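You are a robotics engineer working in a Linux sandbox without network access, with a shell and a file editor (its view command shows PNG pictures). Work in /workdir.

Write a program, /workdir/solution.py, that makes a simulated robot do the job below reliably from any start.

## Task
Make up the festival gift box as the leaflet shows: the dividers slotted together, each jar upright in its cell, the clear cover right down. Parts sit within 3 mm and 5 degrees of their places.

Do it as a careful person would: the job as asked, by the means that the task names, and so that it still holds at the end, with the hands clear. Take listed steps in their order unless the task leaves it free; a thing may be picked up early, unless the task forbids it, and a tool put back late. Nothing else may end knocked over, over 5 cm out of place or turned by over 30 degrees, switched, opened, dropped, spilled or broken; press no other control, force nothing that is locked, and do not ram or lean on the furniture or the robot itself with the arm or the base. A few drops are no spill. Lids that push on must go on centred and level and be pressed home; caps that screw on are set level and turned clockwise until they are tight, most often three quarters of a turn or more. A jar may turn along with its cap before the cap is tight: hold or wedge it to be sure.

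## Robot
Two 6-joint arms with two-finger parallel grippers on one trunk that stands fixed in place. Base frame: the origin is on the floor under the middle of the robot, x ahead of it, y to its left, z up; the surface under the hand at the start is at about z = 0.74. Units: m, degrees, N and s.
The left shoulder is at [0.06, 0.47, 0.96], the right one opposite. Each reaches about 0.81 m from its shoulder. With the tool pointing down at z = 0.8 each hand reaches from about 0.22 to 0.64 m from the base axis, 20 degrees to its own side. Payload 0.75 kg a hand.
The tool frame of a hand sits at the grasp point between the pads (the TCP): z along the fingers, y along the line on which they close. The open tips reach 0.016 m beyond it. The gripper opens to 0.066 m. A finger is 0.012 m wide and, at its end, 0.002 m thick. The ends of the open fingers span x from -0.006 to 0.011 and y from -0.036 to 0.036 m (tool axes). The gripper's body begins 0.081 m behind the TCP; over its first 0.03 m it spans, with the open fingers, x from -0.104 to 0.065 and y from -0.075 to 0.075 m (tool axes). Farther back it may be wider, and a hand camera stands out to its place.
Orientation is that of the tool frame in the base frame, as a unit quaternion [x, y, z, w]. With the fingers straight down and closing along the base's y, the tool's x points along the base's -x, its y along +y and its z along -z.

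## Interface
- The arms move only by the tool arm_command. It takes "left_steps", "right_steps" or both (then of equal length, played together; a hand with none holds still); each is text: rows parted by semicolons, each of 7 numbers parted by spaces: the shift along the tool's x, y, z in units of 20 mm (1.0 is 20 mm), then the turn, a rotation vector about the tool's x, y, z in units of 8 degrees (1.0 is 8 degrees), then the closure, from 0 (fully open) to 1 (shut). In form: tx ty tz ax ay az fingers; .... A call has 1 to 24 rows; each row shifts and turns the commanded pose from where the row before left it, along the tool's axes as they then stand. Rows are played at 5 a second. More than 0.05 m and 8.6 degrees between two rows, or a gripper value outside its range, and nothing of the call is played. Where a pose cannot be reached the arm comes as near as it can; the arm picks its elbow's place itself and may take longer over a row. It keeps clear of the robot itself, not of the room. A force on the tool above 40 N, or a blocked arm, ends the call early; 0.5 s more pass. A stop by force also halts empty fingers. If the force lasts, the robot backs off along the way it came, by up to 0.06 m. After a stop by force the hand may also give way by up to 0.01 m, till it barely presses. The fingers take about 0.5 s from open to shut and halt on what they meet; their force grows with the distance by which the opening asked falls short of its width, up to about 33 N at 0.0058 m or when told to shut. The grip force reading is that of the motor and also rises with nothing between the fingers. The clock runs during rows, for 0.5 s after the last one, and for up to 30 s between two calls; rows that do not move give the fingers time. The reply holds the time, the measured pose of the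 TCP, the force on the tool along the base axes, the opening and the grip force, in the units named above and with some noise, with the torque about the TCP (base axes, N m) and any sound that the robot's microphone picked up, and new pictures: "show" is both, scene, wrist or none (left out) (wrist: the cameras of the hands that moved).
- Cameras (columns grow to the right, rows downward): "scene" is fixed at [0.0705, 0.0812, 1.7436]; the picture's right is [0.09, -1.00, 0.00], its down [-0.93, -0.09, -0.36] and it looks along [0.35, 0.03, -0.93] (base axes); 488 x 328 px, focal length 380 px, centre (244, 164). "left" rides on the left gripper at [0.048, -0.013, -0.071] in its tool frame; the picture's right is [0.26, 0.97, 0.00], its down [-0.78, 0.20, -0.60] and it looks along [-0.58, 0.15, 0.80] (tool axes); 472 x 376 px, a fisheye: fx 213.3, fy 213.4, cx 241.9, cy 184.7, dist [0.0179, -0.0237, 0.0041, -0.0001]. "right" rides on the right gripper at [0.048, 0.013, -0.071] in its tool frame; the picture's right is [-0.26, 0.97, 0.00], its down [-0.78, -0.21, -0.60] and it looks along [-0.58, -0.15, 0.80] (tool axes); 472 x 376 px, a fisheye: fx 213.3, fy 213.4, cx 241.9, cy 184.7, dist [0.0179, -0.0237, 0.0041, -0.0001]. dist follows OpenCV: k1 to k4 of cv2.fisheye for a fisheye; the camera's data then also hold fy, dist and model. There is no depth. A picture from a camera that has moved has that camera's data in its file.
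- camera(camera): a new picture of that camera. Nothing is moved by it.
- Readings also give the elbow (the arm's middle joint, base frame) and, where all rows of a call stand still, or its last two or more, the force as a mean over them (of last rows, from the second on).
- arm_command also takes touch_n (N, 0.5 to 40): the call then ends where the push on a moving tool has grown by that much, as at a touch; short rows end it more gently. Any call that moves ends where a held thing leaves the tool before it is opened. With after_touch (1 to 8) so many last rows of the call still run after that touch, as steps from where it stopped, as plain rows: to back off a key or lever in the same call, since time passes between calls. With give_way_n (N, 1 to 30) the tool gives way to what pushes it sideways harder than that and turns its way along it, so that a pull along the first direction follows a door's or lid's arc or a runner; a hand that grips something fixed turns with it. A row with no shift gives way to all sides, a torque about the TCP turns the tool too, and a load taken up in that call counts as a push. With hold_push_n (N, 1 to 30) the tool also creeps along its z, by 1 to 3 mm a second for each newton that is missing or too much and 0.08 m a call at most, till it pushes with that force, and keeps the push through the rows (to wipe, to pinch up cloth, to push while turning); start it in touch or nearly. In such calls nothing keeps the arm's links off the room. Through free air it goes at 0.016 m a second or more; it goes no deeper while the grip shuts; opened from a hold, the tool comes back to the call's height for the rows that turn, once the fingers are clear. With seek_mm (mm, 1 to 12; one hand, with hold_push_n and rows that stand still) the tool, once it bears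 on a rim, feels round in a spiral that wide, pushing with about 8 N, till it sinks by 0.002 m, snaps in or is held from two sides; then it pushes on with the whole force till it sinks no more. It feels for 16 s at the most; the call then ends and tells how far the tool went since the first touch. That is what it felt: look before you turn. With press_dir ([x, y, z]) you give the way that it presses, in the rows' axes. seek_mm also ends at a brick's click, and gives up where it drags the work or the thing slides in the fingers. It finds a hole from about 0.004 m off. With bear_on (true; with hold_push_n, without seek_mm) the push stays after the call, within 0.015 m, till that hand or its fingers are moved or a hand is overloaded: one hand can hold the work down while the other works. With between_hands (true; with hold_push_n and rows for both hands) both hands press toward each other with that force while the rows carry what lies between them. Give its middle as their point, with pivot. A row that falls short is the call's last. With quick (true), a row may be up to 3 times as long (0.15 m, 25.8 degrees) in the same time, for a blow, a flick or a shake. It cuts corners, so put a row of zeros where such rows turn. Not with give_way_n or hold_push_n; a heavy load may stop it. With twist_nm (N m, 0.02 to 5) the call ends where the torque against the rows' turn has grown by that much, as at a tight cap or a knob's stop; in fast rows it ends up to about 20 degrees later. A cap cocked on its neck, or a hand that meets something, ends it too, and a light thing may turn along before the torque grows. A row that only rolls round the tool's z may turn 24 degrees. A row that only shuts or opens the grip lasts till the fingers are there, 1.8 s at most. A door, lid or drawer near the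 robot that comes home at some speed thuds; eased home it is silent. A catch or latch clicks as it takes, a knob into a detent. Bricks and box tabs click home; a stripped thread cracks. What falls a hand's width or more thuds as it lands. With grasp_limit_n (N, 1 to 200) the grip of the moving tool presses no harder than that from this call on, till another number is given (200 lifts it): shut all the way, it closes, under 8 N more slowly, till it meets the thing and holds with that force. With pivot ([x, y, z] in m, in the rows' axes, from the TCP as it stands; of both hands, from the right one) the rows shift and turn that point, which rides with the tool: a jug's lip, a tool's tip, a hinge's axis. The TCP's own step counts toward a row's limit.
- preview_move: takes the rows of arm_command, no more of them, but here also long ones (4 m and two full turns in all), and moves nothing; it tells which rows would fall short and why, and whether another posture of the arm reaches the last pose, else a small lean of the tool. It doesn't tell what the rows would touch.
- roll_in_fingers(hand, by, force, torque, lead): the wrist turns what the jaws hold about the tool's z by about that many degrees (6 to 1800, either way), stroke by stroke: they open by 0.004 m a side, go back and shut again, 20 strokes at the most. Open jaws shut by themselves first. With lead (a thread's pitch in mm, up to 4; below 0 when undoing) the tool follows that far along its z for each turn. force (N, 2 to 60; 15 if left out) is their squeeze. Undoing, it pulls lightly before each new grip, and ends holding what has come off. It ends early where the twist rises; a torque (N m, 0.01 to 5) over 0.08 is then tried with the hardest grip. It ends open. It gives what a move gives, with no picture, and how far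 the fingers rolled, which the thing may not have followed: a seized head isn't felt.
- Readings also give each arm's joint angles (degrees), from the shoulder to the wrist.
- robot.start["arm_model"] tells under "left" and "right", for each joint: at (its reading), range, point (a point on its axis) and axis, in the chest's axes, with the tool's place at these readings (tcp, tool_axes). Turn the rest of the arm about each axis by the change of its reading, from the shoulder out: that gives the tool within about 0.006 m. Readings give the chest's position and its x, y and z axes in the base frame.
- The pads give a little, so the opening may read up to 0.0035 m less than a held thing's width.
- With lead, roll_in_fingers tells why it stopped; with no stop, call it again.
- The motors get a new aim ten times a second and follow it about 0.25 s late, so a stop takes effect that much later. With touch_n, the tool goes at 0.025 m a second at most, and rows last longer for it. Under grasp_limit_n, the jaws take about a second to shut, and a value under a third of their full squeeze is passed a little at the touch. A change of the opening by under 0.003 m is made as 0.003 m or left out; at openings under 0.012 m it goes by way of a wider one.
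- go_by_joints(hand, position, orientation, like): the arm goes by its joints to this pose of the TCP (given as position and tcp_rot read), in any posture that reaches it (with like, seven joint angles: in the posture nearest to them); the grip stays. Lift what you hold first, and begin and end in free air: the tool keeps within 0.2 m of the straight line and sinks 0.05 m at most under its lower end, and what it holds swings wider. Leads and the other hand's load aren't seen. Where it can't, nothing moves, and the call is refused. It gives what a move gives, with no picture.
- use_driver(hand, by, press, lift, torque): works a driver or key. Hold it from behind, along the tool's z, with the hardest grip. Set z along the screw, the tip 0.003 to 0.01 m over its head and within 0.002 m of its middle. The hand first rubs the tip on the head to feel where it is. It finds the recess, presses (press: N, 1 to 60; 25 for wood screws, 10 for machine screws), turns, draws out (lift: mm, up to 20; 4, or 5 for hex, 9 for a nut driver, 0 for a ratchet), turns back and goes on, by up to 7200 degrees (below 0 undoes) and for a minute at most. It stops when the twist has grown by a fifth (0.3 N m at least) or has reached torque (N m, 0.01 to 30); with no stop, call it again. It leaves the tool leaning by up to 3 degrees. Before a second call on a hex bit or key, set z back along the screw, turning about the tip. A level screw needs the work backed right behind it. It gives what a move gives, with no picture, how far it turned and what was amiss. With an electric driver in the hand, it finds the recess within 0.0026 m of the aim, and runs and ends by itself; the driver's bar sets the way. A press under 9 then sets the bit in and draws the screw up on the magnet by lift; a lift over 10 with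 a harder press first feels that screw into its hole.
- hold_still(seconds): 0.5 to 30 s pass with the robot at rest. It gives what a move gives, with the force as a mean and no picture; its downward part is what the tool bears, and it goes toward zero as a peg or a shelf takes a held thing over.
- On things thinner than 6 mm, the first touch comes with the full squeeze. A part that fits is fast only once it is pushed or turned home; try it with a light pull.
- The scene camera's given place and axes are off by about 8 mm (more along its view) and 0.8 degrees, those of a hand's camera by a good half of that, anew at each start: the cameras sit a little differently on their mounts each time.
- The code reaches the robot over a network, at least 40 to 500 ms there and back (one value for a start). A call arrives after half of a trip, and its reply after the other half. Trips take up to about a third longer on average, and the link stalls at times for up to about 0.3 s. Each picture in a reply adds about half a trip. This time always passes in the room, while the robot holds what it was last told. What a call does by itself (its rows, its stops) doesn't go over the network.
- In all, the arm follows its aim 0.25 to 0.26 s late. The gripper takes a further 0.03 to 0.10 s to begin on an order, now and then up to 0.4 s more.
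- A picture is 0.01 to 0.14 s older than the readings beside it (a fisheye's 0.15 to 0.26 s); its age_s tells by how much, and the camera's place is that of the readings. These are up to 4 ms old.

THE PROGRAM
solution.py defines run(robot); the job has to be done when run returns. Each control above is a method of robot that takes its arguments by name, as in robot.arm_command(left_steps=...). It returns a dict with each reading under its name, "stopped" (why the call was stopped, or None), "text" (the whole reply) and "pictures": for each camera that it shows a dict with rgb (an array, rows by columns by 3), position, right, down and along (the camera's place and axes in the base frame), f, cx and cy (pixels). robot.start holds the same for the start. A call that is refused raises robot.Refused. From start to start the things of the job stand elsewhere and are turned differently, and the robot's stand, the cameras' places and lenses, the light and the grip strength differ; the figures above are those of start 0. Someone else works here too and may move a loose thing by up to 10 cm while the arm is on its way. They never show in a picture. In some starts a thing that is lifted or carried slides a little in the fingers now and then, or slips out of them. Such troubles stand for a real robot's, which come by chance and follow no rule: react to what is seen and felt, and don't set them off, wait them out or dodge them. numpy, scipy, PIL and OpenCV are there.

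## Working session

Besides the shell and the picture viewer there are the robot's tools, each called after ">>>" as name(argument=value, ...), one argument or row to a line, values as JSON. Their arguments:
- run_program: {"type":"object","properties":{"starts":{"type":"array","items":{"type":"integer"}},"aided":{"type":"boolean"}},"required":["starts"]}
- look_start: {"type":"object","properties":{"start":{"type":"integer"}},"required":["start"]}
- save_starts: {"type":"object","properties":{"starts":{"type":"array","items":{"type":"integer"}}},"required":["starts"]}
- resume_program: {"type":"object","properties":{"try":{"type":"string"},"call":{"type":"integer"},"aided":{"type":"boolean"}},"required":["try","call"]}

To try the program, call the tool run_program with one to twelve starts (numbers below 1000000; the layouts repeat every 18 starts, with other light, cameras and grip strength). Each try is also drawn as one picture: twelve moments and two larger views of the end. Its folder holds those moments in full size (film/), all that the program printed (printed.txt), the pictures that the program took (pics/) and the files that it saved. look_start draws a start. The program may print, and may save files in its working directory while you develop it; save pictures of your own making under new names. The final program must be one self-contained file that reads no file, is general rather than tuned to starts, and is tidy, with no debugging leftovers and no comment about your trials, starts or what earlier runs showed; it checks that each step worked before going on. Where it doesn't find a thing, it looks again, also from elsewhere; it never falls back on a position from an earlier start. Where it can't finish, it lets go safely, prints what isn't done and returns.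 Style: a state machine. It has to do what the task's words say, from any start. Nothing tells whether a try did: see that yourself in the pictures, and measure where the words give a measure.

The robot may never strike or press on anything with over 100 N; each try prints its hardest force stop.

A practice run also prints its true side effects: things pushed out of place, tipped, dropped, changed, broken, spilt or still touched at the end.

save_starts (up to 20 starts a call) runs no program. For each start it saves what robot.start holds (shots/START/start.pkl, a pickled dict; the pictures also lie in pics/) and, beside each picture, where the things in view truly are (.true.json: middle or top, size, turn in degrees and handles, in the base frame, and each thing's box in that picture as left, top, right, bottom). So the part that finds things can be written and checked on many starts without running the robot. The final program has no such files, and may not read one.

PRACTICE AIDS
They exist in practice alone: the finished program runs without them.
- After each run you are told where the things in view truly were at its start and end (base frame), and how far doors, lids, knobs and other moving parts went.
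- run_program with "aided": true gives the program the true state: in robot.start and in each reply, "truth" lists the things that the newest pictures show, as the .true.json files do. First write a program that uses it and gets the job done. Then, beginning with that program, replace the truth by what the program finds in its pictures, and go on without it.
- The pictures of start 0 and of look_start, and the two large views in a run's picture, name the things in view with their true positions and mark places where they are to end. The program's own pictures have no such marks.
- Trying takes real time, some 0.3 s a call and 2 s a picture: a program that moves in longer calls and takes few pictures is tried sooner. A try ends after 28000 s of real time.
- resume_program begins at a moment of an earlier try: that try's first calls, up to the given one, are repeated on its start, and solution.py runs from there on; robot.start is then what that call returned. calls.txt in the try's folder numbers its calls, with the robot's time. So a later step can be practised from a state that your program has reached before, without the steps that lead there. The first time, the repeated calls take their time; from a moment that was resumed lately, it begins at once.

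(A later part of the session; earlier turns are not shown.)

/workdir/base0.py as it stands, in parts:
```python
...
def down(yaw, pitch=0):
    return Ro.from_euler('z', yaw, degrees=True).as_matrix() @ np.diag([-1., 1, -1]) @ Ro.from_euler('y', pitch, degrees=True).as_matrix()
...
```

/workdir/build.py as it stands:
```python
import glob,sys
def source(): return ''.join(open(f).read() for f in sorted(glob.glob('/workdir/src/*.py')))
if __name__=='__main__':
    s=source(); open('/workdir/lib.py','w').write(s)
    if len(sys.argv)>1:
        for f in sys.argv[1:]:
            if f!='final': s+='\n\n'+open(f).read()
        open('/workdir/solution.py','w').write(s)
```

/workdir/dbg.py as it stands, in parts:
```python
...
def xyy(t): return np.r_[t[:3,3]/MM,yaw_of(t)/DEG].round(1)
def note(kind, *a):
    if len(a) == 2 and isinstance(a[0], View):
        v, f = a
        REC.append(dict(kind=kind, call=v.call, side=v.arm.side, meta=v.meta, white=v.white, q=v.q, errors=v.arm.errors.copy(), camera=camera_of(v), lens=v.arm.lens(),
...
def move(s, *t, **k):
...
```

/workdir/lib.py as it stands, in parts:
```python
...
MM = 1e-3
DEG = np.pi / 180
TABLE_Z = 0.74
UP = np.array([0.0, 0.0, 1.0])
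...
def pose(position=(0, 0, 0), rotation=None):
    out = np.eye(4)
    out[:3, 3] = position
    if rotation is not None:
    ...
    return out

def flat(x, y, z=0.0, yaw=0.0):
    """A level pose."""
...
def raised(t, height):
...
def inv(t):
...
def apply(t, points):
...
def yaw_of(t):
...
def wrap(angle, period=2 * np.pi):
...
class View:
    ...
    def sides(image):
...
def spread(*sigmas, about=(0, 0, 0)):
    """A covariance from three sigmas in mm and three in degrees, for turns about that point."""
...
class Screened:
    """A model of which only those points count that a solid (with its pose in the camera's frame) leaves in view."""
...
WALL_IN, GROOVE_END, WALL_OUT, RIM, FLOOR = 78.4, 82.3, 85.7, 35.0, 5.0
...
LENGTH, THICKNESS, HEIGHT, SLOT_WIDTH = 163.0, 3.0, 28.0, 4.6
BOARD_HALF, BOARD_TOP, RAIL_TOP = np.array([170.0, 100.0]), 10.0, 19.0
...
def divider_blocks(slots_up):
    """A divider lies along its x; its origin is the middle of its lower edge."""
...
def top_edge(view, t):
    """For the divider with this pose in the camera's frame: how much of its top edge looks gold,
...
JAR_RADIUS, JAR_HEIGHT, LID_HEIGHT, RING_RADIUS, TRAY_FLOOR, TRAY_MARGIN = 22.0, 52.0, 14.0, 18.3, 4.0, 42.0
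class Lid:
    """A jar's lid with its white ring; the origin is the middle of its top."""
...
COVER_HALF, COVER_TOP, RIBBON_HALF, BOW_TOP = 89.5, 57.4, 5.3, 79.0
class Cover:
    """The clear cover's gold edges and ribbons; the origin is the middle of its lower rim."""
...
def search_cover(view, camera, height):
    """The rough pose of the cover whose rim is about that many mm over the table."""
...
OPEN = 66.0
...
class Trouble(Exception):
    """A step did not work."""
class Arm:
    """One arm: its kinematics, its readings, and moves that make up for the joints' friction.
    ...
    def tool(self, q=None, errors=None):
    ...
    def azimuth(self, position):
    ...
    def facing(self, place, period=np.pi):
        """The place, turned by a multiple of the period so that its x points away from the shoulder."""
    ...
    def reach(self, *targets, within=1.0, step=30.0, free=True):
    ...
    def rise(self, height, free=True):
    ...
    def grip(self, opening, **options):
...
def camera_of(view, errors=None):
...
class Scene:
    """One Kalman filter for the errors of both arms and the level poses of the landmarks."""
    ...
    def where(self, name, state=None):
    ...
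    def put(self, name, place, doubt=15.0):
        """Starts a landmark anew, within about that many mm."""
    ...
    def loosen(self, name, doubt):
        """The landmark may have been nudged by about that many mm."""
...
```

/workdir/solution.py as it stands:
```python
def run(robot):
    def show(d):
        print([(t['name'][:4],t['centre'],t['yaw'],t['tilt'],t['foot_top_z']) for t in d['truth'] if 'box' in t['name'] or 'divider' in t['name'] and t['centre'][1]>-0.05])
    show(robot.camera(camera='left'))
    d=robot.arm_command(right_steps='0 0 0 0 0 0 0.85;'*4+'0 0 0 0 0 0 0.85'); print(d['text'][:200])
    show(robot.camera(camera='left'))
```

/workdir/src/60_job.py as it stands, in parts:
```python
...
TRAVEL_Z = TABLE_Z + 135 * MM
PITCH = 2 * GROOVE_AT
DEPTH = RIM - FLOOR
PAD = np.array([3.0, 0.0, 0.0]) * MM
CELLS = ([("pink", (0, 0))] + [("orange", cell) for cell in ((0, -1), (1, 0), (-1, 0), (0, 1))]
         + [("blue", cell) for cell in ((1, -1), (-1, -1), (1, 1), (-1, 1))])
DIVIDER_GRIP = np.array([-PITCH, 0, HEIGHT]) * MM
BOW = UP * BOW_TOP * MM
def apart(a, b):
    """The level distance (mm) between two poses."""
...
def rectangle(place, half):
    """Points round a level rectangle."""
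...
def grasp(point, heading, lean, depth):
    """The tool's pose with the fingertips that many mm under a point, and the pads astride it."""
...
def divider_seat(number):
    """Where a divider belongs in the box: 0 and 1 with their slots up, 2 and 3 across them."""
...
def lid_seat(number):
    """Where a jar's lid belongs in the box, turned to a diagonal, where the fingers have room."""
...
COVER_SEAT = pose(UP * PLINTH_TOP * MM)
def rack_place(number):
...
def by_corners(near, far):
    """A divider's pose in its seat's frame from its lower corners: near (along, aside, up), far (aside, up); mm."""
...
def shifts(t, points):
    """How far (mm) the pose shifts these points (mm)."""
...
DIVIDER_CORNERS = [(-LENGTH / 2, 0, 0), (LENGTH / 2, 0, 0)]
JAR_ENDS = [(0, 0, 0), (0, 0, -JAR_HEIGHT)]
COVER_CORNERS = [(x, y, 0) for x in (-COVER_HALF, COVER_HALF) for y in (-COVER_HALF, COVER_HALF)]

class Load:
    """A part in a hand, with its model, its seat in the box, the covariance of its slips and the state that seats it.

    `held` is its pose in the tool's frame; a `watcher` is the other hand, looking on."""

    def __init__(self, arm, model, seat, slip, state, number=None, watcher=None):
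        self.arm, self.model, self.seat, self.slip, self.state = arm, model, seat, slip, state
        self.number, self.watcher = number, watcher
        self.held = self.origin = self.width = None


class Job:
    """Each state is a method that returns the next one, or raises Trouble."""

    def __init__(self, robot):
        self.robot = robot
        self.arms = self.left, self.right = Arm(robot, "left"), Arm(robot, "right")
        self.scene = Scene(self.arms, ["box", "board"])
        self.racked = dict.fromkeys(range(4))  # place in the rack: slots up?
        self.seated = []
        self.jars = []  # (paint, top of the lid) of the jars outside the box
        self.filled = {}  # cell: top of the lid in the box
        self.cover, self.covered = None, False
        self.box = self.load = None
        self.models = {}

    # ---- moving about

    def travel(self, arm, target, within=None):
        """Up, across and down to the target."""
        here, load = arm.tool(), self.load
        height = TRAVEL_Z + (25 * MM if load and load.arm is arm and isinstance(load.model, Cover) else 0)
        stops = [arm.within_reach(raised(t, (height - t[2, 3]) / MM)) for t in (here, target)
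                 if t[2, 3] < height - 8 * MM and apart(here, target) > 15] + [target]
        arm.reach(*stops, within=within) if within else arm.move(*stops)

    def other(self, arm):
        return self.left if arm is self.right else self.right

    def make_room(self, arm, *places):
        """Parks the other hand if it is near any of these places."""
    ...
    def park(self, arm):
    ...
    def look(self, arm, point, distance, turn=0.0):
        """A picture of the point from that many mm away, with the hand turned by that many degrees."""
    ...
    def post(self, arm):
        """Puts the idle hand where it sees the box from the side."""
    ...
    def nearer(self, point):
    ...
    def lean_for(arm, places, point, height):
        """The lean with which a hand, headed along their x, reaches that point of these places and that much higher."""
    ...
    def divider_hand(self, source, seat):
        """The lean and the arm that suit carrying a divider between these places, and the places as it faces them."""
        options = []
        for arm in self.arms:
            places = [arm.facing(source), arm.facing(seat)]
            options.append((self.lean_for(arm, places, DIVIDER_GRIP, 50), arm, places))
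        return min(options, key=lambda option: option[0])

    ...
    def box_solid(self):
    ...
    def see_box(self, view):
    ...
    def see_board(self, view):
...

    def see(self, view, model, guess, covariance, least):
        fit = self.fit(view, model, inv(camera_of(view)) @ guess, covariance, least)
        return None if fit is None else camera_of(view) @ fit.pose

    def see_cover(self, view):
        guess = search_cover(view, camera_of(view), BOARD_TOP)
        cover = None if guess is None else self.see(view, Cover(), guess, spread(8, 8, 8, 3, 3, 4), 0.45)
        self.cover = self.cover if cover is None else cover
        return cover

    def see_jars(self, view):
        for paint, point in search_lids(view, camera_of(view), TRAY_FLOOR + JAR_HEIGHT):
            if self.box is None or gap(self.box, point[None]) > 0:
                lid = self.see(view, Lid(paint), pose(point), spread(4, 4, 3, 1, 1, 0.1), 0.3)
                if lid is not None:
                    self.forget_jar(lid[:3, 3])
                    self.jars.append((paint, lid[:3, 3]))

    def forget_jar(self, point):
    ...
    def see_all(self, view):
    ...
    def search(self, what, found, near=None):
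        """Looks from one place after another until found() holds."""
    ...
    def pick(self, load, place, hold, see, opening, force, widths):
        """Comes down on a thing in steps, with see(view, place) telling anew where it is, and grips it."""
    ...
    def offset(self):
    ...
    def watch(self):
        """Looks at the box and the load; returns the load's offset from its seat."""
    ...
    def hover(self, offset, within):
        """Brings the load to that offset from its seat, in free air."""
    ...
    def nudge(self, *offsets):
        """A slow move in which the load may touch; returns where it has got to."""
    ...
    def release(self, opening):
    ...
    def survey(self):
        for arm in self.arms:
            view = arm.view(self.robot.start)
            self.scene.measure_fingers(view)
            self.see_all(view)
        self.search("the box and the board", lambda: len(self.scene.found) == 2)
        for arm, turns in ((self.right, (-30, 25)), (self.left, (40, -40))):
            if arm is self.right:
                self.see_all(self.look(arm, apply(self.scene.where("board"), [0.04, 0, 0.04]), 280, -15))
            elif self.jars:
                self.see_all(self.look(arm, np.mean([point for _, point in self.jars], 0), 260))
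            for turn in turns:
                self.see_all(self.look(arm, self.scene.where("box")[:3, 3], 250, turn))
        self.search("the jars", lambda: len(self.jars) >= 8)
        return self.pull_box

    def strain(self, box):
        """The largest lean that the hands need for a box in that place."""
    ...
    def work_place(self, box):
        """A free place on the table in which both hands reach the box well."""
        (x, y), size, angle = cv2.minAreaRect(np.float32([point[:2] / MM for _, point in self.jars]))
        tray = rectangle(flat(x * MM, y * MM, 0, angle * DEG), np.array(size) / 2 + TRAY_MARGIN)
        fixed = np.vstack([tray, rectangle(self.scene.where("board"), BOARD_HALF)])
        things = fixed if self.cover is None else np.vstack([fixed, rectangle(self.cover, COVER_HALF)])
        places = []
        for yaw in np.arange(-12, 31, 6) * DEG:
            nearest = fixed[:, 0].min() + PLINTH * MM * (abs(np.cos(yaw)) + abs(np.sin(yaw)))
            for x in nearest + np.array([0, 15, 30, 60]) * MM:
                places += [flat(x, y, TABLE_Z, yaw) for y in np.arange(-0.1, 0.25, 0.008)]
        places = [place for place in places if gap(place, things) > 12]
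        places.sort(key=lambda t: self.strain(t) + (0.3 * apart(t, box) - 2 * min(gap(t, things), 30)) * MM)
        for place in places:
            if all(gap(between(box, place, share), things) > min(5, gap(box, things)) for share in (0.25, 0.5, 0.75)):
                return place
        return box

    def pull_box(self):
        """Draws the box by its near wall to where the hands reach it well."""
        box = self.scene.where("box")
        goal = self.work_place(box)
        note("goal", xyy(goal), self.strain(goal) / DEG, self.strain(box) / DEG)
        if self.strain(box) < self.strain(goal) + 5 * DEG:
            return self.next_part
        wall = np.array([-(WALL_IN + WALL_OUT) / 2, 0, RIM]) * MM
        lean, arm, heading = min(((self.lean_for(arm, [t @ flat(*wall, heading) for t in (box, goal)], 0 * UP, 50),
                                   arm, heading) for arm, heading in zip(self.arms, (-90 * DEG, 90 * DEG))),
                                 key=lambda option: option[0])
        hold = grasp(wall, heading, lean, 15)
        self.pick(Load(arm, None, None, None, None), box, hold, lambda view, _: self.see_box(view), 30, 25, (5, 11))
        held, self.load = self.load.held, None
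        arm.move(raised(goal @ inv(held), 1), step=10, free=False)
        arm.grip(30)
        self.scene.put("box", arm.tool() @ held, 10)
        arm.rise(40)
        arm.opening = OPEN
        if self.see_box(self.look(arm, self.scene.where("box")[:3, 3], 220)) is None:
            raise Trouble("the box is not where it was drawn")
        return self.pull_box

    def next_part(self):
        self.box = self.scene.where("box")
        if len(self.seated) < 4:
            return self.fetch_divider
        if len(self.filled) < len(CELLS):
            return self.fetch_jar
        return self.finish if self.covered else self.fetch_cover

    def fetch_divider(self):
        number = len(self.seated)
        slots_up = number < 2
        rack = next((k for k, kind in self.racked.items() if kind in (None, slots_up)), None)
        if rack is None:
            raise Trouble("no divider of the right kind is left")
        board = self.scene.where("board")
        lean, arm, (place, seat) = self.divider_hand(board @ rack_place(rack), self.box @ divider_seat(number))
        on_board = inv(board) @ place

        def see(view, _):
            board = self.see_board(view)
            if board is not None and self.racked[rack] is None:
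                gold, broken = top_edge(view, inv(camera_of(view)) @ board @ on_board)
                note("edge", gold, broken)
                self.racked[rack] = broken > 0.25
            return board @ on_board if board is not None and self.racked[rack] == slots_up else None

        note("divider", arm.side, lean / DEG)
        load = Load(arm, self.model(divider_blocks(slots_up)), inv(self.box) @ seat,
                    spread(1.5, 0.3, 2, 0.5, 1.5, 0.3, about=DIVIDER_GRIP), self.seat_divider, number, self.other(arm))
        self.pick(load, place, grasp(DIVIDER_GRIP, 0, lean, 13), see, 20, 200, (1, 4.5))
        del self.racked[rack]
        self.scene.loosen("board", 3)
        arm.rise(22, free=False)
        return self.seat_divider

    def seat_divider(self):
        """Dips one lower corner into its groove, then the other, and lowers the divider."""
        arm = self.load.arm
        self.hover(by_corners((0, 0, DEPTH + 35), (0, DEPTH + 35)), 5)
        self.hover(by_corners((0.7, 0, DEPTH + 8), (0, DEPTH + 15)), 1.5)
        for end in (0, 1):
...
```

```bash
cd /workdir && cp src/60_job.py /tmp/60_job_v14.py && python3 - <<'E'
s=open('src/60_job.py').read()
def sub(a,b,new,incl=False):
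    global s
    i=s.index(a); j=s.index(b,i)
    s=s[:i]+new+s[j:]

sub('class Load:','    # ---- moving about','''class Load:
    """A part for a hand: its model, its seat in the box, the covariance of its slips and the state that seats it.

    `held` is its pose in the tool's frame; a `watcher` is the other hand, looking on."""

    def __init__(self, arm, model, seat, slip, state, number=None, watcher=None):
        self.arm, self.model, self.seat, self.slip, self.state = arm, model, seat, slip, state
        self.number, self.watcher = number, watcher
        self.held = self.origin = self.width = self.rack = None
        self.setbacks = 0


class Job:
    """Each state is a method that returns the next one, or raises Trouble."""

    def __init__(self, robot):
        self.arms = self.left, self.right = Arm(robot, "left"), Arm(robot, "right")
        self.start = robot.start
        self.scene = Scene(self.arms, ["box", "board"])
        self.racked = dict.fromkeys(range(4))  # place in the rack: slots up?
        self.seated = []  # the dividers that are right down
        self.unchecked = None  # the divider or cover that was let go at the box and is not yet seen to be down
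        self.jars = []  # (paint, top of the lid) of the jars outside the box
        self.filled = {}  # cell: top of the lid in the box
        self.centrings = [0] * len(CELLS)
        self.inspected = self.covered = False
        self.box = self.cover = self.load = None
        self.pulls = 0
        self.models = {}

    def progress(self):
        return len(self.seated) + len(self.filled) + self.covered

    def off_centre(self, number):
        return np.linalg.norm((self.filled[number] - lid_seat(number)[:3, 3])[:2]) / MM

    def undone(self):
        missing = [f"divider {k + 1} is not seated" for k in range(4) if k not in self.seated]
        for k, (paint, cell) in enumerate(CELLS):
            if k not in self.filled or self.off_centre(k) > 3:
                missing.append(f"the {paint} jar is not in its place in cell {cell}")
        return missing + ([] if self.covered else ["the cover is not right down"])

''')
s=s.replace('view = arm.view(self.robot.start)','view = arm.view(self.start)')
s=s.replace('''            options.append((self.lean_for(arm, places, DIVIDER_GRIP, 50), arm, places))''','''            options.append((self.lean_for(arm, places, DIVIDER_GRIP, 50), arm, places))''')

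sub('    def see_cover(self, view):','    def see_jars','''    def see_best(self, view, model, guesses, covariance, least):
        """The pose that the picture supports best among fits from these guesses, or None."""
        fits = [self.fit(view, model, inv(camera_of(view)) @ guess, covariance, least) for guess in guesses]
        fit = max(filter(None, fits), key=lambda fit: fit.support, default=None)
        return None if fit is None else camera_of(view) @ fit.pose

    def see_cover(self, view):
        guess = search_cover(view, camera_of(view), BOARD_TOP)
        cover = None if guess is None else self.see(view, Cover(), guess, spread(8, 8, 8, 3, 3, 4), 0.45)
        self.cover = self.cover if cover is None else cover
        return cover

    def see_packed(self, view, numbers):
        """Where the lids of the jars in these cells are in the box; those that are not seen are left out."""
        box, lids = self.see_box(view), {}
        for k in numbers if box is not None else ():
            lid = self.see(view, Lid(CELLS[k][0]), box @ lid_seat(k), spread(2, 2, 0.5, 0.5, 0.5, 0.1), 0.3)
            if lid is not None:
                lids[k] = (inv(box) @ lid)[:3, 3]
        return lids

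''')
sub('    def see(self, view, model, guess','    def see_best','''    def see(self, view, model, guess, covariance, least):
        return self.see_best(view, model, [guess], covariance, least)

''')

sub('    def pull_box(self):','    def next_part','''    def pull_box(self):
        """Draws the box by a wall to where the hands reach it well."""
        box = self.scene.where("box")
        goal = self.work_place(box)
        note("goal", xyy(goal), self.strain(goal) / DEG, self.strain(box) / DEG)
        options = []
        for side in range(4):
            for step in (0, -1, 1):
                turn = flat(0, 0, 0, side * 90 * DEG)
                if tuple(apply(turn, [-1, step, 0])[:2].round()) in [CELLS[k][1] for k in self.filled]:
                    continue
                for arm, heading in zip(self.arms, (-90 * DEG, 90 * DEG)):
                    wall = turn @ flat(*np.array([-(WALL_IN + WALL_OUT) / 2, step * PITCH, RIM]) * MM, heading)
                    if abs(wrap(yaw_of(box @ wall) - arm.azimuth(box[:3, 3]))) < 100 * DEG:
                        lean = self.lean_for(arm, [box @ wall, goal @ wall], 0 * UP, 50)
                        options.append((lean + (abs(step) + (side > 0)) * 20 * DEG, lean, arm, wall))
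        if self.strain(box) < self.strain(goal) + 5 * DEG or self.pulls >= 5 or not options:
            return self.next_part
        self.pulls += 1
        _, lean, arm, wall = min(options, key=lambda option: option[0])
        hold = grasp(wall[:3, 3], yaw_of(wall), lean, 15)
        self.pick(Load(arm, None, None, None, None), box, hold, lambda view, _: self.see_box(view), 30, 25, (5, 11))
        held, self.load = self.load.held, None
        arm.move(raised(goal @ inv(held), 1), step=10, free=False)
        arm.grip(30)
        self.scene.put("box", arm.tool() @ held, 10)
        arm.rise(40)
        arm.opening = OPEN
        if self.see_box(self.look(arm, self.scene.where("box")[:3, 3], 220)) is None:
            raise Trouble("the box is not where it was drawn")
        return self.pull_box

''')
s=s.replace('''        (x, y), size, angle = cv2.minAreaRect(np.float32([point[:2] / MM for _, point in self.jars]))
        tray = rectangle(flat(x * MM, y * MM, 0, angle * DEG), np.array(size) / 2 + TRAY_MARGIN)
        fixed = np.vstack([tray, rectangle(self.scene.where("board"), BOARD_HALF)])
        things = fixed if self.cover is None else np.vstack([fixed, rectangle(self.cover, COVER_HALF)])
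''','''        fixed = np.vstack([self.tray, rectangle(self.scene.where("board"), BOARD_HALF)])
        things = np.vstack([fixed] + [rectangle(pose(point), np.full(2, JAR_RADIUS)) for _, point in self.jars]
                           + ([] if self.cover is None else [rectangle(self.cover, COVER_HALF)]))
''')
s=s.replace('''        self.search("the jars", lambda: len(self.jars) >= 8)
''','''        self.search("the jars", lambda: len(self.jars) >= 8)
        (x, y), size, angle = cv2.minAreaRect(np.float32([point[:2] / MM for _, point in self.jars]))
        self.tray = rectangle(flat(x * MM, y * MM, 0, angle * DEG), np.array(size) / 2 + TRAY_MARGIN)
''')
s=s.replace("self.box = self.cover = self.load = None","self.box = self.tray = self.cover = self.load = None")

i=s.index('    def next_part(self):')
s=s[:i]+'''    def next_part(self):
        self.box = self.scene.where("box")
        if len(self.seated) < 4:
            return self.check_divider if self.unchecked else self.fetch_divider
        if self.unchecked or self.covered:
            return self.finish if self.covered else self.check_cover
        if self.astray() is not None:
            return self.centre_jar
        if len(self.filled) < len(CELLS):
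            return self.fetch_jar
        return self.fetch_cover if self.inspected else self.inspect

    def divider_load(self, source):
        """The next divider as a load, its place as the hand faces it, and the hand's pose on it."""
        number = len(self.seated)
        lean, arm, (place, seat) = self.divider_hand(source, self.box @ divider_seat(number))
        note("divider", arm.side, lean / DEG)
        load = Load(arm, self.model(divider_blocks(number < 2)), inv(self.box) @ seat,
                    spread(1.5, 0.3, 2, 0.5, 1.5, 0.3, about=DIVIDER_GRIP), self.seat_divider, number, self.other(arm))
        return load, place, grasp(DIVIDER_GRIP, 0, lean + 5 * DEG, 13)

    def fetch_divider(self):
        slots_up = len(self.seated) < 2
        rack = next((k for k, kind in self.racked.items() if kind in (None, slots_up)), None)
        if rack is None:
            self.racked = dict.fromkeys(self.racked)
            raise Trouble("no divider of the right kind is in sight")
        board = self.scene.where("board")
        load, place, hold = self.divider_load(board @ rack_place(rack))
        on_board, load.rack = inv(board) @ place, rack

        def see(view, _):
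            board = self.see_board(view)
            if board is not None and self.racked[rack] is None:
                gold, broken = top_edge(view, inv(camera_of(view)) @ board @ on_board)
                note("edge", gold, broken)
                self.racked[rack] = broken > 0.25
            return board @ on_board if board is not None and self.racked[rack] == slots_up else None

        self.pick(load, place, hold, see, 20, 200, (1, 4.5))
        del self.racked[rack]
        self.scene.loosen("board", 3)
        load.arm.rise(22, free=False)
        return self.seat_divider

    def seat_divider(self):
        """Dips one lower corner into its groove, then the other, and lowers the divider."""
        load = self.load
        self.hover(by_corners((0, 0, DEPTH + 35), (0, DEPTH + 35)), 5)
        self.hover(by_corners((0.7, 0, DEPTH + 8), (0, DEPTH + 15)), 1.5)
        for end in (0, 1):
            for aside in (0, 0.7, -0.7, 1.4, -1.4):
                over, under = ([by_corners((0.7, aside, DEPTH + up), (aside, DEPTH + 9 + up)) for up in (3, -4)],
                               [by_corners((-0.7, 0, DEPTH - 6), (aside, DEPTH + up)) for up in (3, -5)])[end]
                load.arm.reach(self.goal(over), within=0.8, step=6, free=not end)
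                if shifts(self.nudge(under), DIVIDER_CORNERS)[end, 2] < DEPTH - 1.8:
                    break
            else:
                raise Trouble("the divider does not enter its groove")
        for height in (HEIGHT / 2 + 3, HEIGHT / 2 - 6, 0.5):
            along, aside, _ = self.offset()[:3, 3] / MM
            along, aside = along - np.clip(along + 0.5, -0.4, 1.5), aside - np.clip(aside / 2, -0.5, 0.5)
            highest = shifts(self.nudge(pose(np.array([along, aside, height]) * MM)), DIVIDER_CORNERS)[:, 2].max()
            if highest > DEPTH - 1:
                raise Trouble("the divider rests on the rim")
            if highest > height + 6:
                break  # It binds in the hand; between open fingers it slides down its grooves.
        self.unchecked = load
        self.release(14)
        return self.check_divider

    def see_divider(self, view, load):
        """Where a divider stands that was let go in the box: right down, or caught on the slots or the rim."""
        if self.see_box(view) is None:
            return None
        heights = ((0, 0), (HEIGHT / 2, HEIGHT / 2), (5, DEPTH), (DEPTH, 5), (DEPTH, DEPTH))
        guesses = [self.box @ load.seat @ by_corners((0, 0, near), (0, far)) for near, far in heights]
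        model = Screened(load.model, self.box_solid(), inv(camera_of(view)) @ self.box)
        return self.see_best(view, model, guesses, spread(1, 0.7, 3, 1, 2, 0.4), 0.3)

    def check_divider(self):
        load = self.unchecked
        self.post(load.watcher)
        place = self.see_divider(load.watcher.view(), load)
        for turn in (0, 40, -40):
            if place is not None and shifts(inv(self.box @ load.seat) @ place, DIVIDER_CORNERS)[:, 2].max() < 4:
                note("placed", shifts(inv(self.box @ load.seat) @ place, DIVIDER_CORNERS).ravel())
                self.seated.append(load.number)
                self.unchecked = None
                return self.next_part
            if place is None or turn == 0:
                place = self.see_divider(self.look(load.watcher, raised(self.box, 20)[:3, 3], 200, turn), load)
        if place is None:
            raise Trouble("the divider is not seen in the box")
        note("NOTDOWN", shifts(inv(self.box @ load.seat) @ place, DIVIDER_CORNERS).ravel())
        self.post(load.watcher)
        on_box = inv(self.box) @ place
        load, _, hold = self.divider_load(self.box @ load.seat)
        if (load.seat[:3, 0] @ on_box[:3, 0]) < 0:
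            on_box = on_box @ flat(0, 0, 0, np.pi)
        self.pick(load, self.box @ on_box, hold,
                  lambda view, _: None if self.see_box(view) is None else self.box @ on_box, 20, 200, (1, 4.5))
        load.arm.rise(DEPTH + 10, free=False)
        raise Trouble("the divider was not right down")

    def jar_load(self, number, point, turns):
        """The jar for that cell as a load, its place as the hand faces it, and the hand's pose on it."""
        others = np.array([jar[1] for jar in self.jars] + [(9, 9, 9)])
        options = []
        for arm in self.arms:
            seat = arm.facing(self.box @ lid_seat(number), 90 * DEG)
            for yaw in turns(arm, seat):
                place = flat(*point, yaw)
                fingers = apply(place, np.array([(0, 36, 0), (0, -36, 0)]) * MM)
                room = np.linalg.norm((others[:, None] - fingers)[..., :2], axis=-1).min() / MM - JAR_RADIUS
                lean = self.lean_for(arm, [place, seat], 0 * UP, 60)
                cost = lean + 0.05 * abs(wrap(yaw - yaw_of(seat))) + max(0, 14 - room) * 3 * DEG
                options.append((cost, lean, arm, place, seat))
        _, lean, arm, place, seat = min(options, key=lambda option: option[0])
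        load = Load(arm, Lid(CELLS[number][0]), inv(self.box) @ seat, spread(2, 0.6, 2, 0.6, 2, 0.1), self.seat_jar,
                    number)
        return load, place, grasp(0 * UP, 0, lean, 18)

    def pick_jar(self, load, place, hold):
        def see(view, place):
            lid = self.see(view, load.model, place, spread(5, 5, 3, 0.7, 0.7, 0.1), 0.3)
            return None if lid is None else flat(*lid[:3, 3], yaw_of(place))

        self.pick(load, place, hold, see, 62, 22, (40, 47))

    def fetch_jar(self):
        number = next(k for k in range(len(CELLS)) if k not in self.filled)
        paint = CELLS[number][0]
        self.search(f"a jar with a {paint} lid", lambda: any(jar[0] == paint for jar in self.jars), self.tray.mean(0))
        seat = self.box @ lid_seat(number)
        point = min((jar[1] for jar in self.jars if jar[0] == paint), key=lambda point: apart(pose(point), seat))
        self.forget_jar(point)
        self.pick_jar(*self.jar_load(number, point, lambda arm, _: arm.azimuth(point) + np.arange(-90, 91, 10) * DEG))
        self.load.arm.rise(15, free=False)
        return self.seat_jar

    def seat_jar(self):
        self.hover(pose(UP * (JAR_HEIGHT + 14) * MM), 5)
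        self.hover(pose(UP * (DEPTH + 6) * MM), 1.0)
        if self.nudge(pose(UP * (DEPTH - 12) * MM))[2, 3] > (DEPTH - 5) * MM:
            raise Trouble("the jar does not enter its cell")
        return self.set_jar_down

    def set_jar_down(self):
        load = self.load
        for _ in range(5):
            load.arm.reach(self.goal(pose(UP * 3 * MM)), within=0.9, step=8)
            off = shifts(self.nudge(pose(-UP * 0.7 * MM)), JAR_ENDS)
            if off[0, 2] < 1.3 and np.linalg.norm(off[:, :2], axis=1).max() < 1.4:
                break
        point = (load.seat @ self.offset())[:3, 3]
        lids = self.see_packed(self.release(60).view(), [load.number])
        self.filled[load.number] = lids.get(load.number, point)
        self.inspected = False
        note("placed", (self.filled[load.number] - load.seat[:3, 3]) / MM, load.number in lids)
        return self.next_part

    def astray(self):
        """A cell whose jar is worth setting nearer to the middle."""
        return next((k for k in self.filled if self.off_centre(k) > 2 + 0.2 * self.centrings[k] < 3), None)

    def centre_jar(self):
        number = self.astray()
        self.centrings[number] += 1
        point = apply(self.box, self.filled[number])
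        self.pick_jar(*self.jar_load(number, point, lambda _, seat: [yaw_of(seat)]))
        del self.filled[number]
        self.load.arm.rise(3, free=False)
        self.watch()
        return self.set_jar_down

    def inspect(self):
        """Measures all the jars in the box from several sides."""
        seen = {k: [] for k in self.filled}
        point = raised(self.box, JAR_HEIGHT)[:3, 3]
        for count, turn in enumerate((30, -30, 0, 60, -60)):
            if count < 2 or not all(seen.values()):
                for k, lid in self.see_packed(self.look(self.nearer(point), point, 200, turn), seen).items():
                    seen[k].append(lid)
        self.filled = {k: np.mean(lids, 0) for k, lids in seen.items() if lids}
        note("inspect", np.array([(self.filled[k] - lid_seat(k)[:3, 3])[:2] / MM for k in self.filled]).round(1).ravel())
        if len(self.filled) < len(CELLS):
            raise Trouble("a jar does not stand in its cell")
        self.inspected = True
        return self.next_part

    def fetch_cover(self):
        self.search("the cover", lambda: self.cover is not None, self.scene.where("board")[:3, 3])
        turn = flat(0, 0, 0, 45 * DEG)
        arm = self.nearer(self.cover[:3, 3])
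        places = [arm.facing(t @ turn, 90 * DEG) for t in (self.cover, self.box @ COVER_SEAT)]
        lean = self.lean_for(arm, places, BOW, 70)
        place, seat = (t @ inv(turn) for t in places)
        self.cover = None

        def see(view, place):
            return self.see(view, Cover(), place, spread(6, 6, 4, 2, 2, 3), 0.45)

        load = Load(arm, Cover(), inv(self.box) @ seat, spread(2, 2, 3, 2, 2, 2), self.seat_cover)
        self.pick(load, place, grasp(BOW, 45 * DEG, lean + 3 * DEG, 19), see, OPEN, 200, (33, 45))
        arm.rise(40, free=False)
        return self.seat_cover

    def seat_cover(self):
        self.hover(pose(UP * (JAR_HEIGHT + 25) * MM), 5)
        self.hover(pose(UP * (RIM + 4) * MM), 0.9)
        for height in (RIM - 12, 8, -1.5):
            for _ in range(3):
                if shifts(self.nudge(pose(UP * height * MM)), COVER_CORNERS)[:, 2].max() < max(height + 4, 2):
                    break
            else:
                raise Trouble("the cover does not go down")
        self.unchecked = self.load
        self.release(OPEN)
        return self.check_cover

    def check_cover(self):
        load, cover = self.unchecked, None
        for turn in (None, 35, -35):
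            view = load.arm.view() if turn is None else self.look(load.arm, apply(self.box, BOW / 2), 250, turn)
            if self.see_box(view) is None:
                continue
            guesses = [raised(self.box @ load.seat, height) for height in (0, RIM / 2, RIM)]
            cover = self.see_best(view, load.model, guesses, spread(3, 3, 4, 3, 3, 2), 0.45)
            if cover is not None:
                off = shifts(inv(self.box @ load.seat) @ cover, COVER_CORNERS)
                note("placed", off.ravel())
                if off[:, 2].mean() < 2.5 and off[:, 2].max() < 4:
                    self.covered, self.unchecked = True, None
                    return self.next_part
        self.cover, self.unchecked = cover, None
        raise Trouble("the cover is not seen to be right down")

    def finish(self):
        for arm in self.arms:
            self.park(arm)

    def holding(self):
        load = self.load
        return load is not None and load.arm.width > 1 and abs(load.arm.width - load.width) < 1 + 0.1 * load.width

    def put_back(self):
        """Sets the load down where it was taken from."""
        load = self.load
        self.travel(load.arm, raised(load.origin, 25), 2)
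        load.arm.reach(raised(load.origin, 1), within=1.0, step=8, free=False)
        self.release(min(load.width + 15, OPEN))
        if load.rack is not None:
            self.racked[load.rack] = load.number < 2
        self.see_all(self.look(load.arm, load.origin[:3, 3] * [1, 1, 0] + UP * TABLE_Z, 260))
        return self.pull_box

    def recover(self):
        """After a setback: goes on with the load if the hand still has it, else lets go and looks about."""
        load = self.load
        if self.holding():
            load.arm.rise(max(10, (TRAVEL_Z - load.arm.tool()[2, 3]) / MM), free=False)
            load.setbacks += 1
            return load.state if load.setbacks < 3 else self.put_back
        self.load = None
        for arm in self.arms:
            if arm.tool()[2, 3] < 0.905:
                point = arm.tool()[:3, 3] * [1, 1, 0] + UP * TABLE_Z
                arm.grip(max(arm.opening, min(arm.width + 12, OPEN)))
                arm.rise(40, free=False)
                arm.opening = OPEN
                self.see_all(self.look(arm, point, 260))
        if load is not None:
            note("DROPPED")
            point = load.arm.tool()[:3, 3] * [1, 1, 0] + UP * TABLE_Z
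            for turn in (40, -40):
                self.see_all(self.look(load.arm, point, 220, turn))
            return None
        return self.survey if self.tray is None else self.pull_box

    def give_up(self):
        if self.holding():
            self.put_back()
        for arm in self.arms:
            if arm.tool()[2, 3] < TRAVEL_Z:
                arm.grip(max(arm.opening, min(arm.width + 12, OPEN)))
                arm.rise(40, free=False)
        return self.finish


def run(robot):
    job = Job(robot)
    state, setbacks = job.survey, [0] * 15
    while state:
        note("state", state.__name__)
        try:
            state = state()
        except (Trouble, robot.Refused) as trouble:
            print("Setback:", trouble)
            note("TROUBLE", str(trouble))
            setbacks[job.progress()] += 1
            count = setbacks[job.progress()]
            state = job.recover if count < 9 else job.give_up if count < 12 else None
    print("Not done: " + "; ".join(job.undone()) if job.undone() else "The gift box is made up.")
'''
open('src/60_job.py','w').write(s)
E
python3 build.py dbg.py && python3 -m pyflakes solution.py 2>/dev/null | head; cat t5.py
```

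```text
from dv import *
import lib
for st in range(18):
    job=Job(Fake(load(st))); t0=time.time()
    box=tpose(st,'gift box'); box=flat(*box[:3,3],wrap(yaw_of(box),90*DEG))
    T=truth(st,'card divider'); c=np.array([t['centre'] for t in T]); 
    job.scene.put('box',box)
    for arm in job.arms:
        v=arm.view(job.robot.start); job.scene.measure_fingers(v); job.see_all(v)
    job.jars=[('x',np.array(t['centre'])) for t in truth(st,'jar') if 'tray' not in t['name']]
    job.cover=tpose(st,'cover')
    t1=time.time(); g=job.work_place(box); board=job.scene.where('board')
    print(st,xyy(g)[[0,1,3]],'strain %.0f'%(job.strain(g)/DEG),[(o[1].side[0],round(o[0]/DEG)) for o in (job.divider_hand(board@rack_place(k),g@divider_seat(k)) for k in range(4))],'cover %.0f'%(job.lean_for(job.right,[job.right.facing(g@flat(0,0,0,45*DEG),90*DEG)],BOW,50)/DEG),'jar %.0f'%(job.lean_for(job.left,[job.left.facing(g@lid_seat(5),90*DEG)],0*UP,60)/DEG),'%.1f %.1f'%(t1-t0,time.time()-t1))
```

```bash
cd /workdir && python3 - <<'E'
s=open('src/60_job.py').read()
def sub(a,b,new):
    global s
    i=s.index(a); j=s.index(b,i)
    s=s[:i]+new+s[j:]
sub('''        options = []
        for side in range(4):''','''        if self.strain(box) < self.strain(goal) + 5''','''        options = []
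        for side, step, arm in itertools.product(range(4), (0, -1, 1), self.arms):
            turn = flat(0, 0, 0, side * 90 * DEG)
            if tuple(apply(turn, [-1, step, 0])[:2].round()) not in [CELLS[k][1] for k in self.filled]:
                wall = inv(box) @ arm.facing(box @ turn @ flat(-WALL_MIDDLE * MM, step * PITCH * MM, RIM * MM, 90 * DEG))
                lean = self.lean_for(arm, [box @ wall, goal @ wall], 0 * UP, 50)
                options.append((lean + (abs(step) + (side > 0)) * 20 * DEG, lean, arm, wall))
''')
s=s.replace("DEPTH = RIM - FLOOR\n","DEPTH = RIM - FLOOR\nWALL_MIDDLE = (WALL_IN + WALL_OUT) / 2\n")
sub('    def check_divider(self):','    def jar_load','''    def check_divider(self):
        """Takes the divider up again unless it is seen to be right down."""
        load = self.unchecked
        self.post(load.watcher)
        for turn in (None, 0, 40, -40):
            view = load.watcher.view() if turn is None else self.look(load.watcher, self.box[:3, 3], 220, turn)
            offset = self.see_divider(view, load)
            note("placed", None if offset is None else shifts(offset, DIVIDER_CORNERS).ravel())
            if offset is not None and shifts(offset, DIVIDER_CORNERS)[:, 2].max() < 4:
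                self.seated.append(load.number)
                self.unchecked = None
                return self.next_part
            if offset is not None and turn is not None:
                break
        else:
            raise Trouble("the divider is not seen in the box")
        self.post(load.watcher)
        load, place, hold = self.divider_load(self.box @ load.seat @ offset)
        in_box = inv(self.box) @ place
        self.pick(load, place, hold, lambda view, _: None if self.see_box(view) is None else self.box @ in_box,
                  20, 200, (1, 4.5))
        raise Trouble("the divider was not right down")

''')
sub('    def see_divider(self','    def check_divider','''    def see_divider(self, view, load):
        """The offset from its seat of a divider in the box, which is right down or caught on the slots or the rim."""
        if self.see_box(view) is None:
            return None
        heights = ((0, 0), (HEIGHT / 2, HEIGHT / 2), (5, DEPTH), (DEPTH, 5), (DEPTH, DEPTH))
        guesses = [self.box @ load.seat @ by_corners((0, 0, near), (0, far)) for near, far in heights]
        model = Screened(load.model, self.box_solid(), inv(camera_of(view)) @ self.box)
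        place = self.see_best(view, model, guesses, spread(1, 0.7, 3, 1, 2, 0.4), 0.3)
        return None if place is None else inv(self.box @ load.seat) @ place

''')
s=s.replace('''        return next((k for k in self.filled if self.off_centre(k) > 2 + 0.2 * self.centrings[k] < 3), None)''','''        return next((k for k in self.filled if self.centrings[k] < 4
                     and self.off_centre(k) > 2 + 0.2 * self.centrings[k]), None)''')
s=s.replace("except (Trouble, robot.Refused) as trouble","except (Trouble, robot.Refused, np.linalg.LinAlgError) as trouble")
open('src/60_job.py','w').write(s)
g=open('src/10_geometry.py').read()
if 'itertools' not in g: open('src/10_geometry.py','w').write('import itertools\n\n'+g)
E
sed -i 's/job.robot.start/job.start/; s/    job.cover=tpose/    (x, y), size, angle = cv2.minAreaRect(np.float32([point[:2] \/ MM for _, point in job.jars])); job.tray = rectangle(flat(x * MM, y * MM, 0, angle * DEG), np.array(size) \/ 2 + TRAY_MARGIN)\n    job.cover=tpose/' t5.py
python3 build.py dbg.py && python3 t5.py
```

```text
0 [323.6  36.    0. ] strain 3 [('r', 3), ('r', 3), ('r', 3), ('r', 3)] cover 3 jar 3 2.5 0.2
1 [351.6  44.    6. ] strain 5 [('r', 5), ('r', 3), ('r', 3), ('r', 3)] cover 7 jar 5 3.0 0.1
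2 [343.9 100.    0. ] strain 15 [('l', 3), ('l', 3), ('r', 3), ('r', 9)] cover 21 jar 3 2.6 0.2
3 [350.9  44.    6. ] strain 5 [('r', 5), ('r', 3), ('r', 3), ('r', 3)] cover 7 jar 5 2.7 0.3
4 [354.5  36.    0. ] strain 8 [('r', 6), ('r', 3), ('r', 3), ('r', 3)] cover 5 jar 8 3.0 0.2
5 [413.1  44.   12. ] strain 16 [('r', 14), ('r', 3), ('r', 3), ('r', 16)] cover 16 jar 16 2.8 0.2
6 [375.1  44.   12. ] strain 9 [('r', 6), ('r', 3), ('r', 3), ('r', 4)] cover 10 jar 9 2.8 0.3
7 [341.6  44.    6. ] strain 4 [('r', 3), ('r', 3), ('r', 3), ('r', 3)] cover 5 jar 4 2.7 0.2
8 [360.3  44.    6. ] strain 7 [('r', 7), ('r', 3), ('r', 3), ('r', 3)] cover 8 jar 7 2.8 0.2
9 [410.4  44.   12. ] strain 16 [('r', 13), ('r', 3), ('r', 3), ('r', 15)] cover 15 jar 16 3.4 0.2
10 [340.7  44.    6. ] strain 4 [('r', 3), ('r', 3), ('r', 3), ('r', 3)] cover 5 jar 4 2.7 0.3
11 [376.2  36.    0. ] strain 12 [('r', 12), ('r', 3), ('r', 3), ('r', 3)] cover 8 jar 12 2.9 0.2
12 [403.8  52.   -6. ] strain 13 [('l', 13), ('r', 3), ('r', 3), ('r', 6)] cover 17 jar 13 2.9 0.3
13 [354.  36.   0.] strain 8 [('r', 6), ('r', 3), ('r', 3), ('r', 3)] cover 5 jar 8 2.9 0.1
14 [343.  44.   6.] strain 4 [('r', 3), ('r', 3), ('r', 3), ('r', 3)] cover 5 jar 4 2.5 0.2
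15 [400.4  36.    6. ] strain 16 [('r', 12), ('r', 3), ('r', 3), ('r', 5)] cover 12 jar 16 2.6 0.2
16 [356.8  44.    6. ] strain 6 [('r', 6), ('r', 3), ('r', 3), ('r', 3)] cover 7 jar 6 2.5 0.3
17 [425.8  76.    0. ] strain 21 [('l', 21), ('r', 18), ('r', 8), ('r', 21)] cover 26 jar 12 2.7 0.2
```

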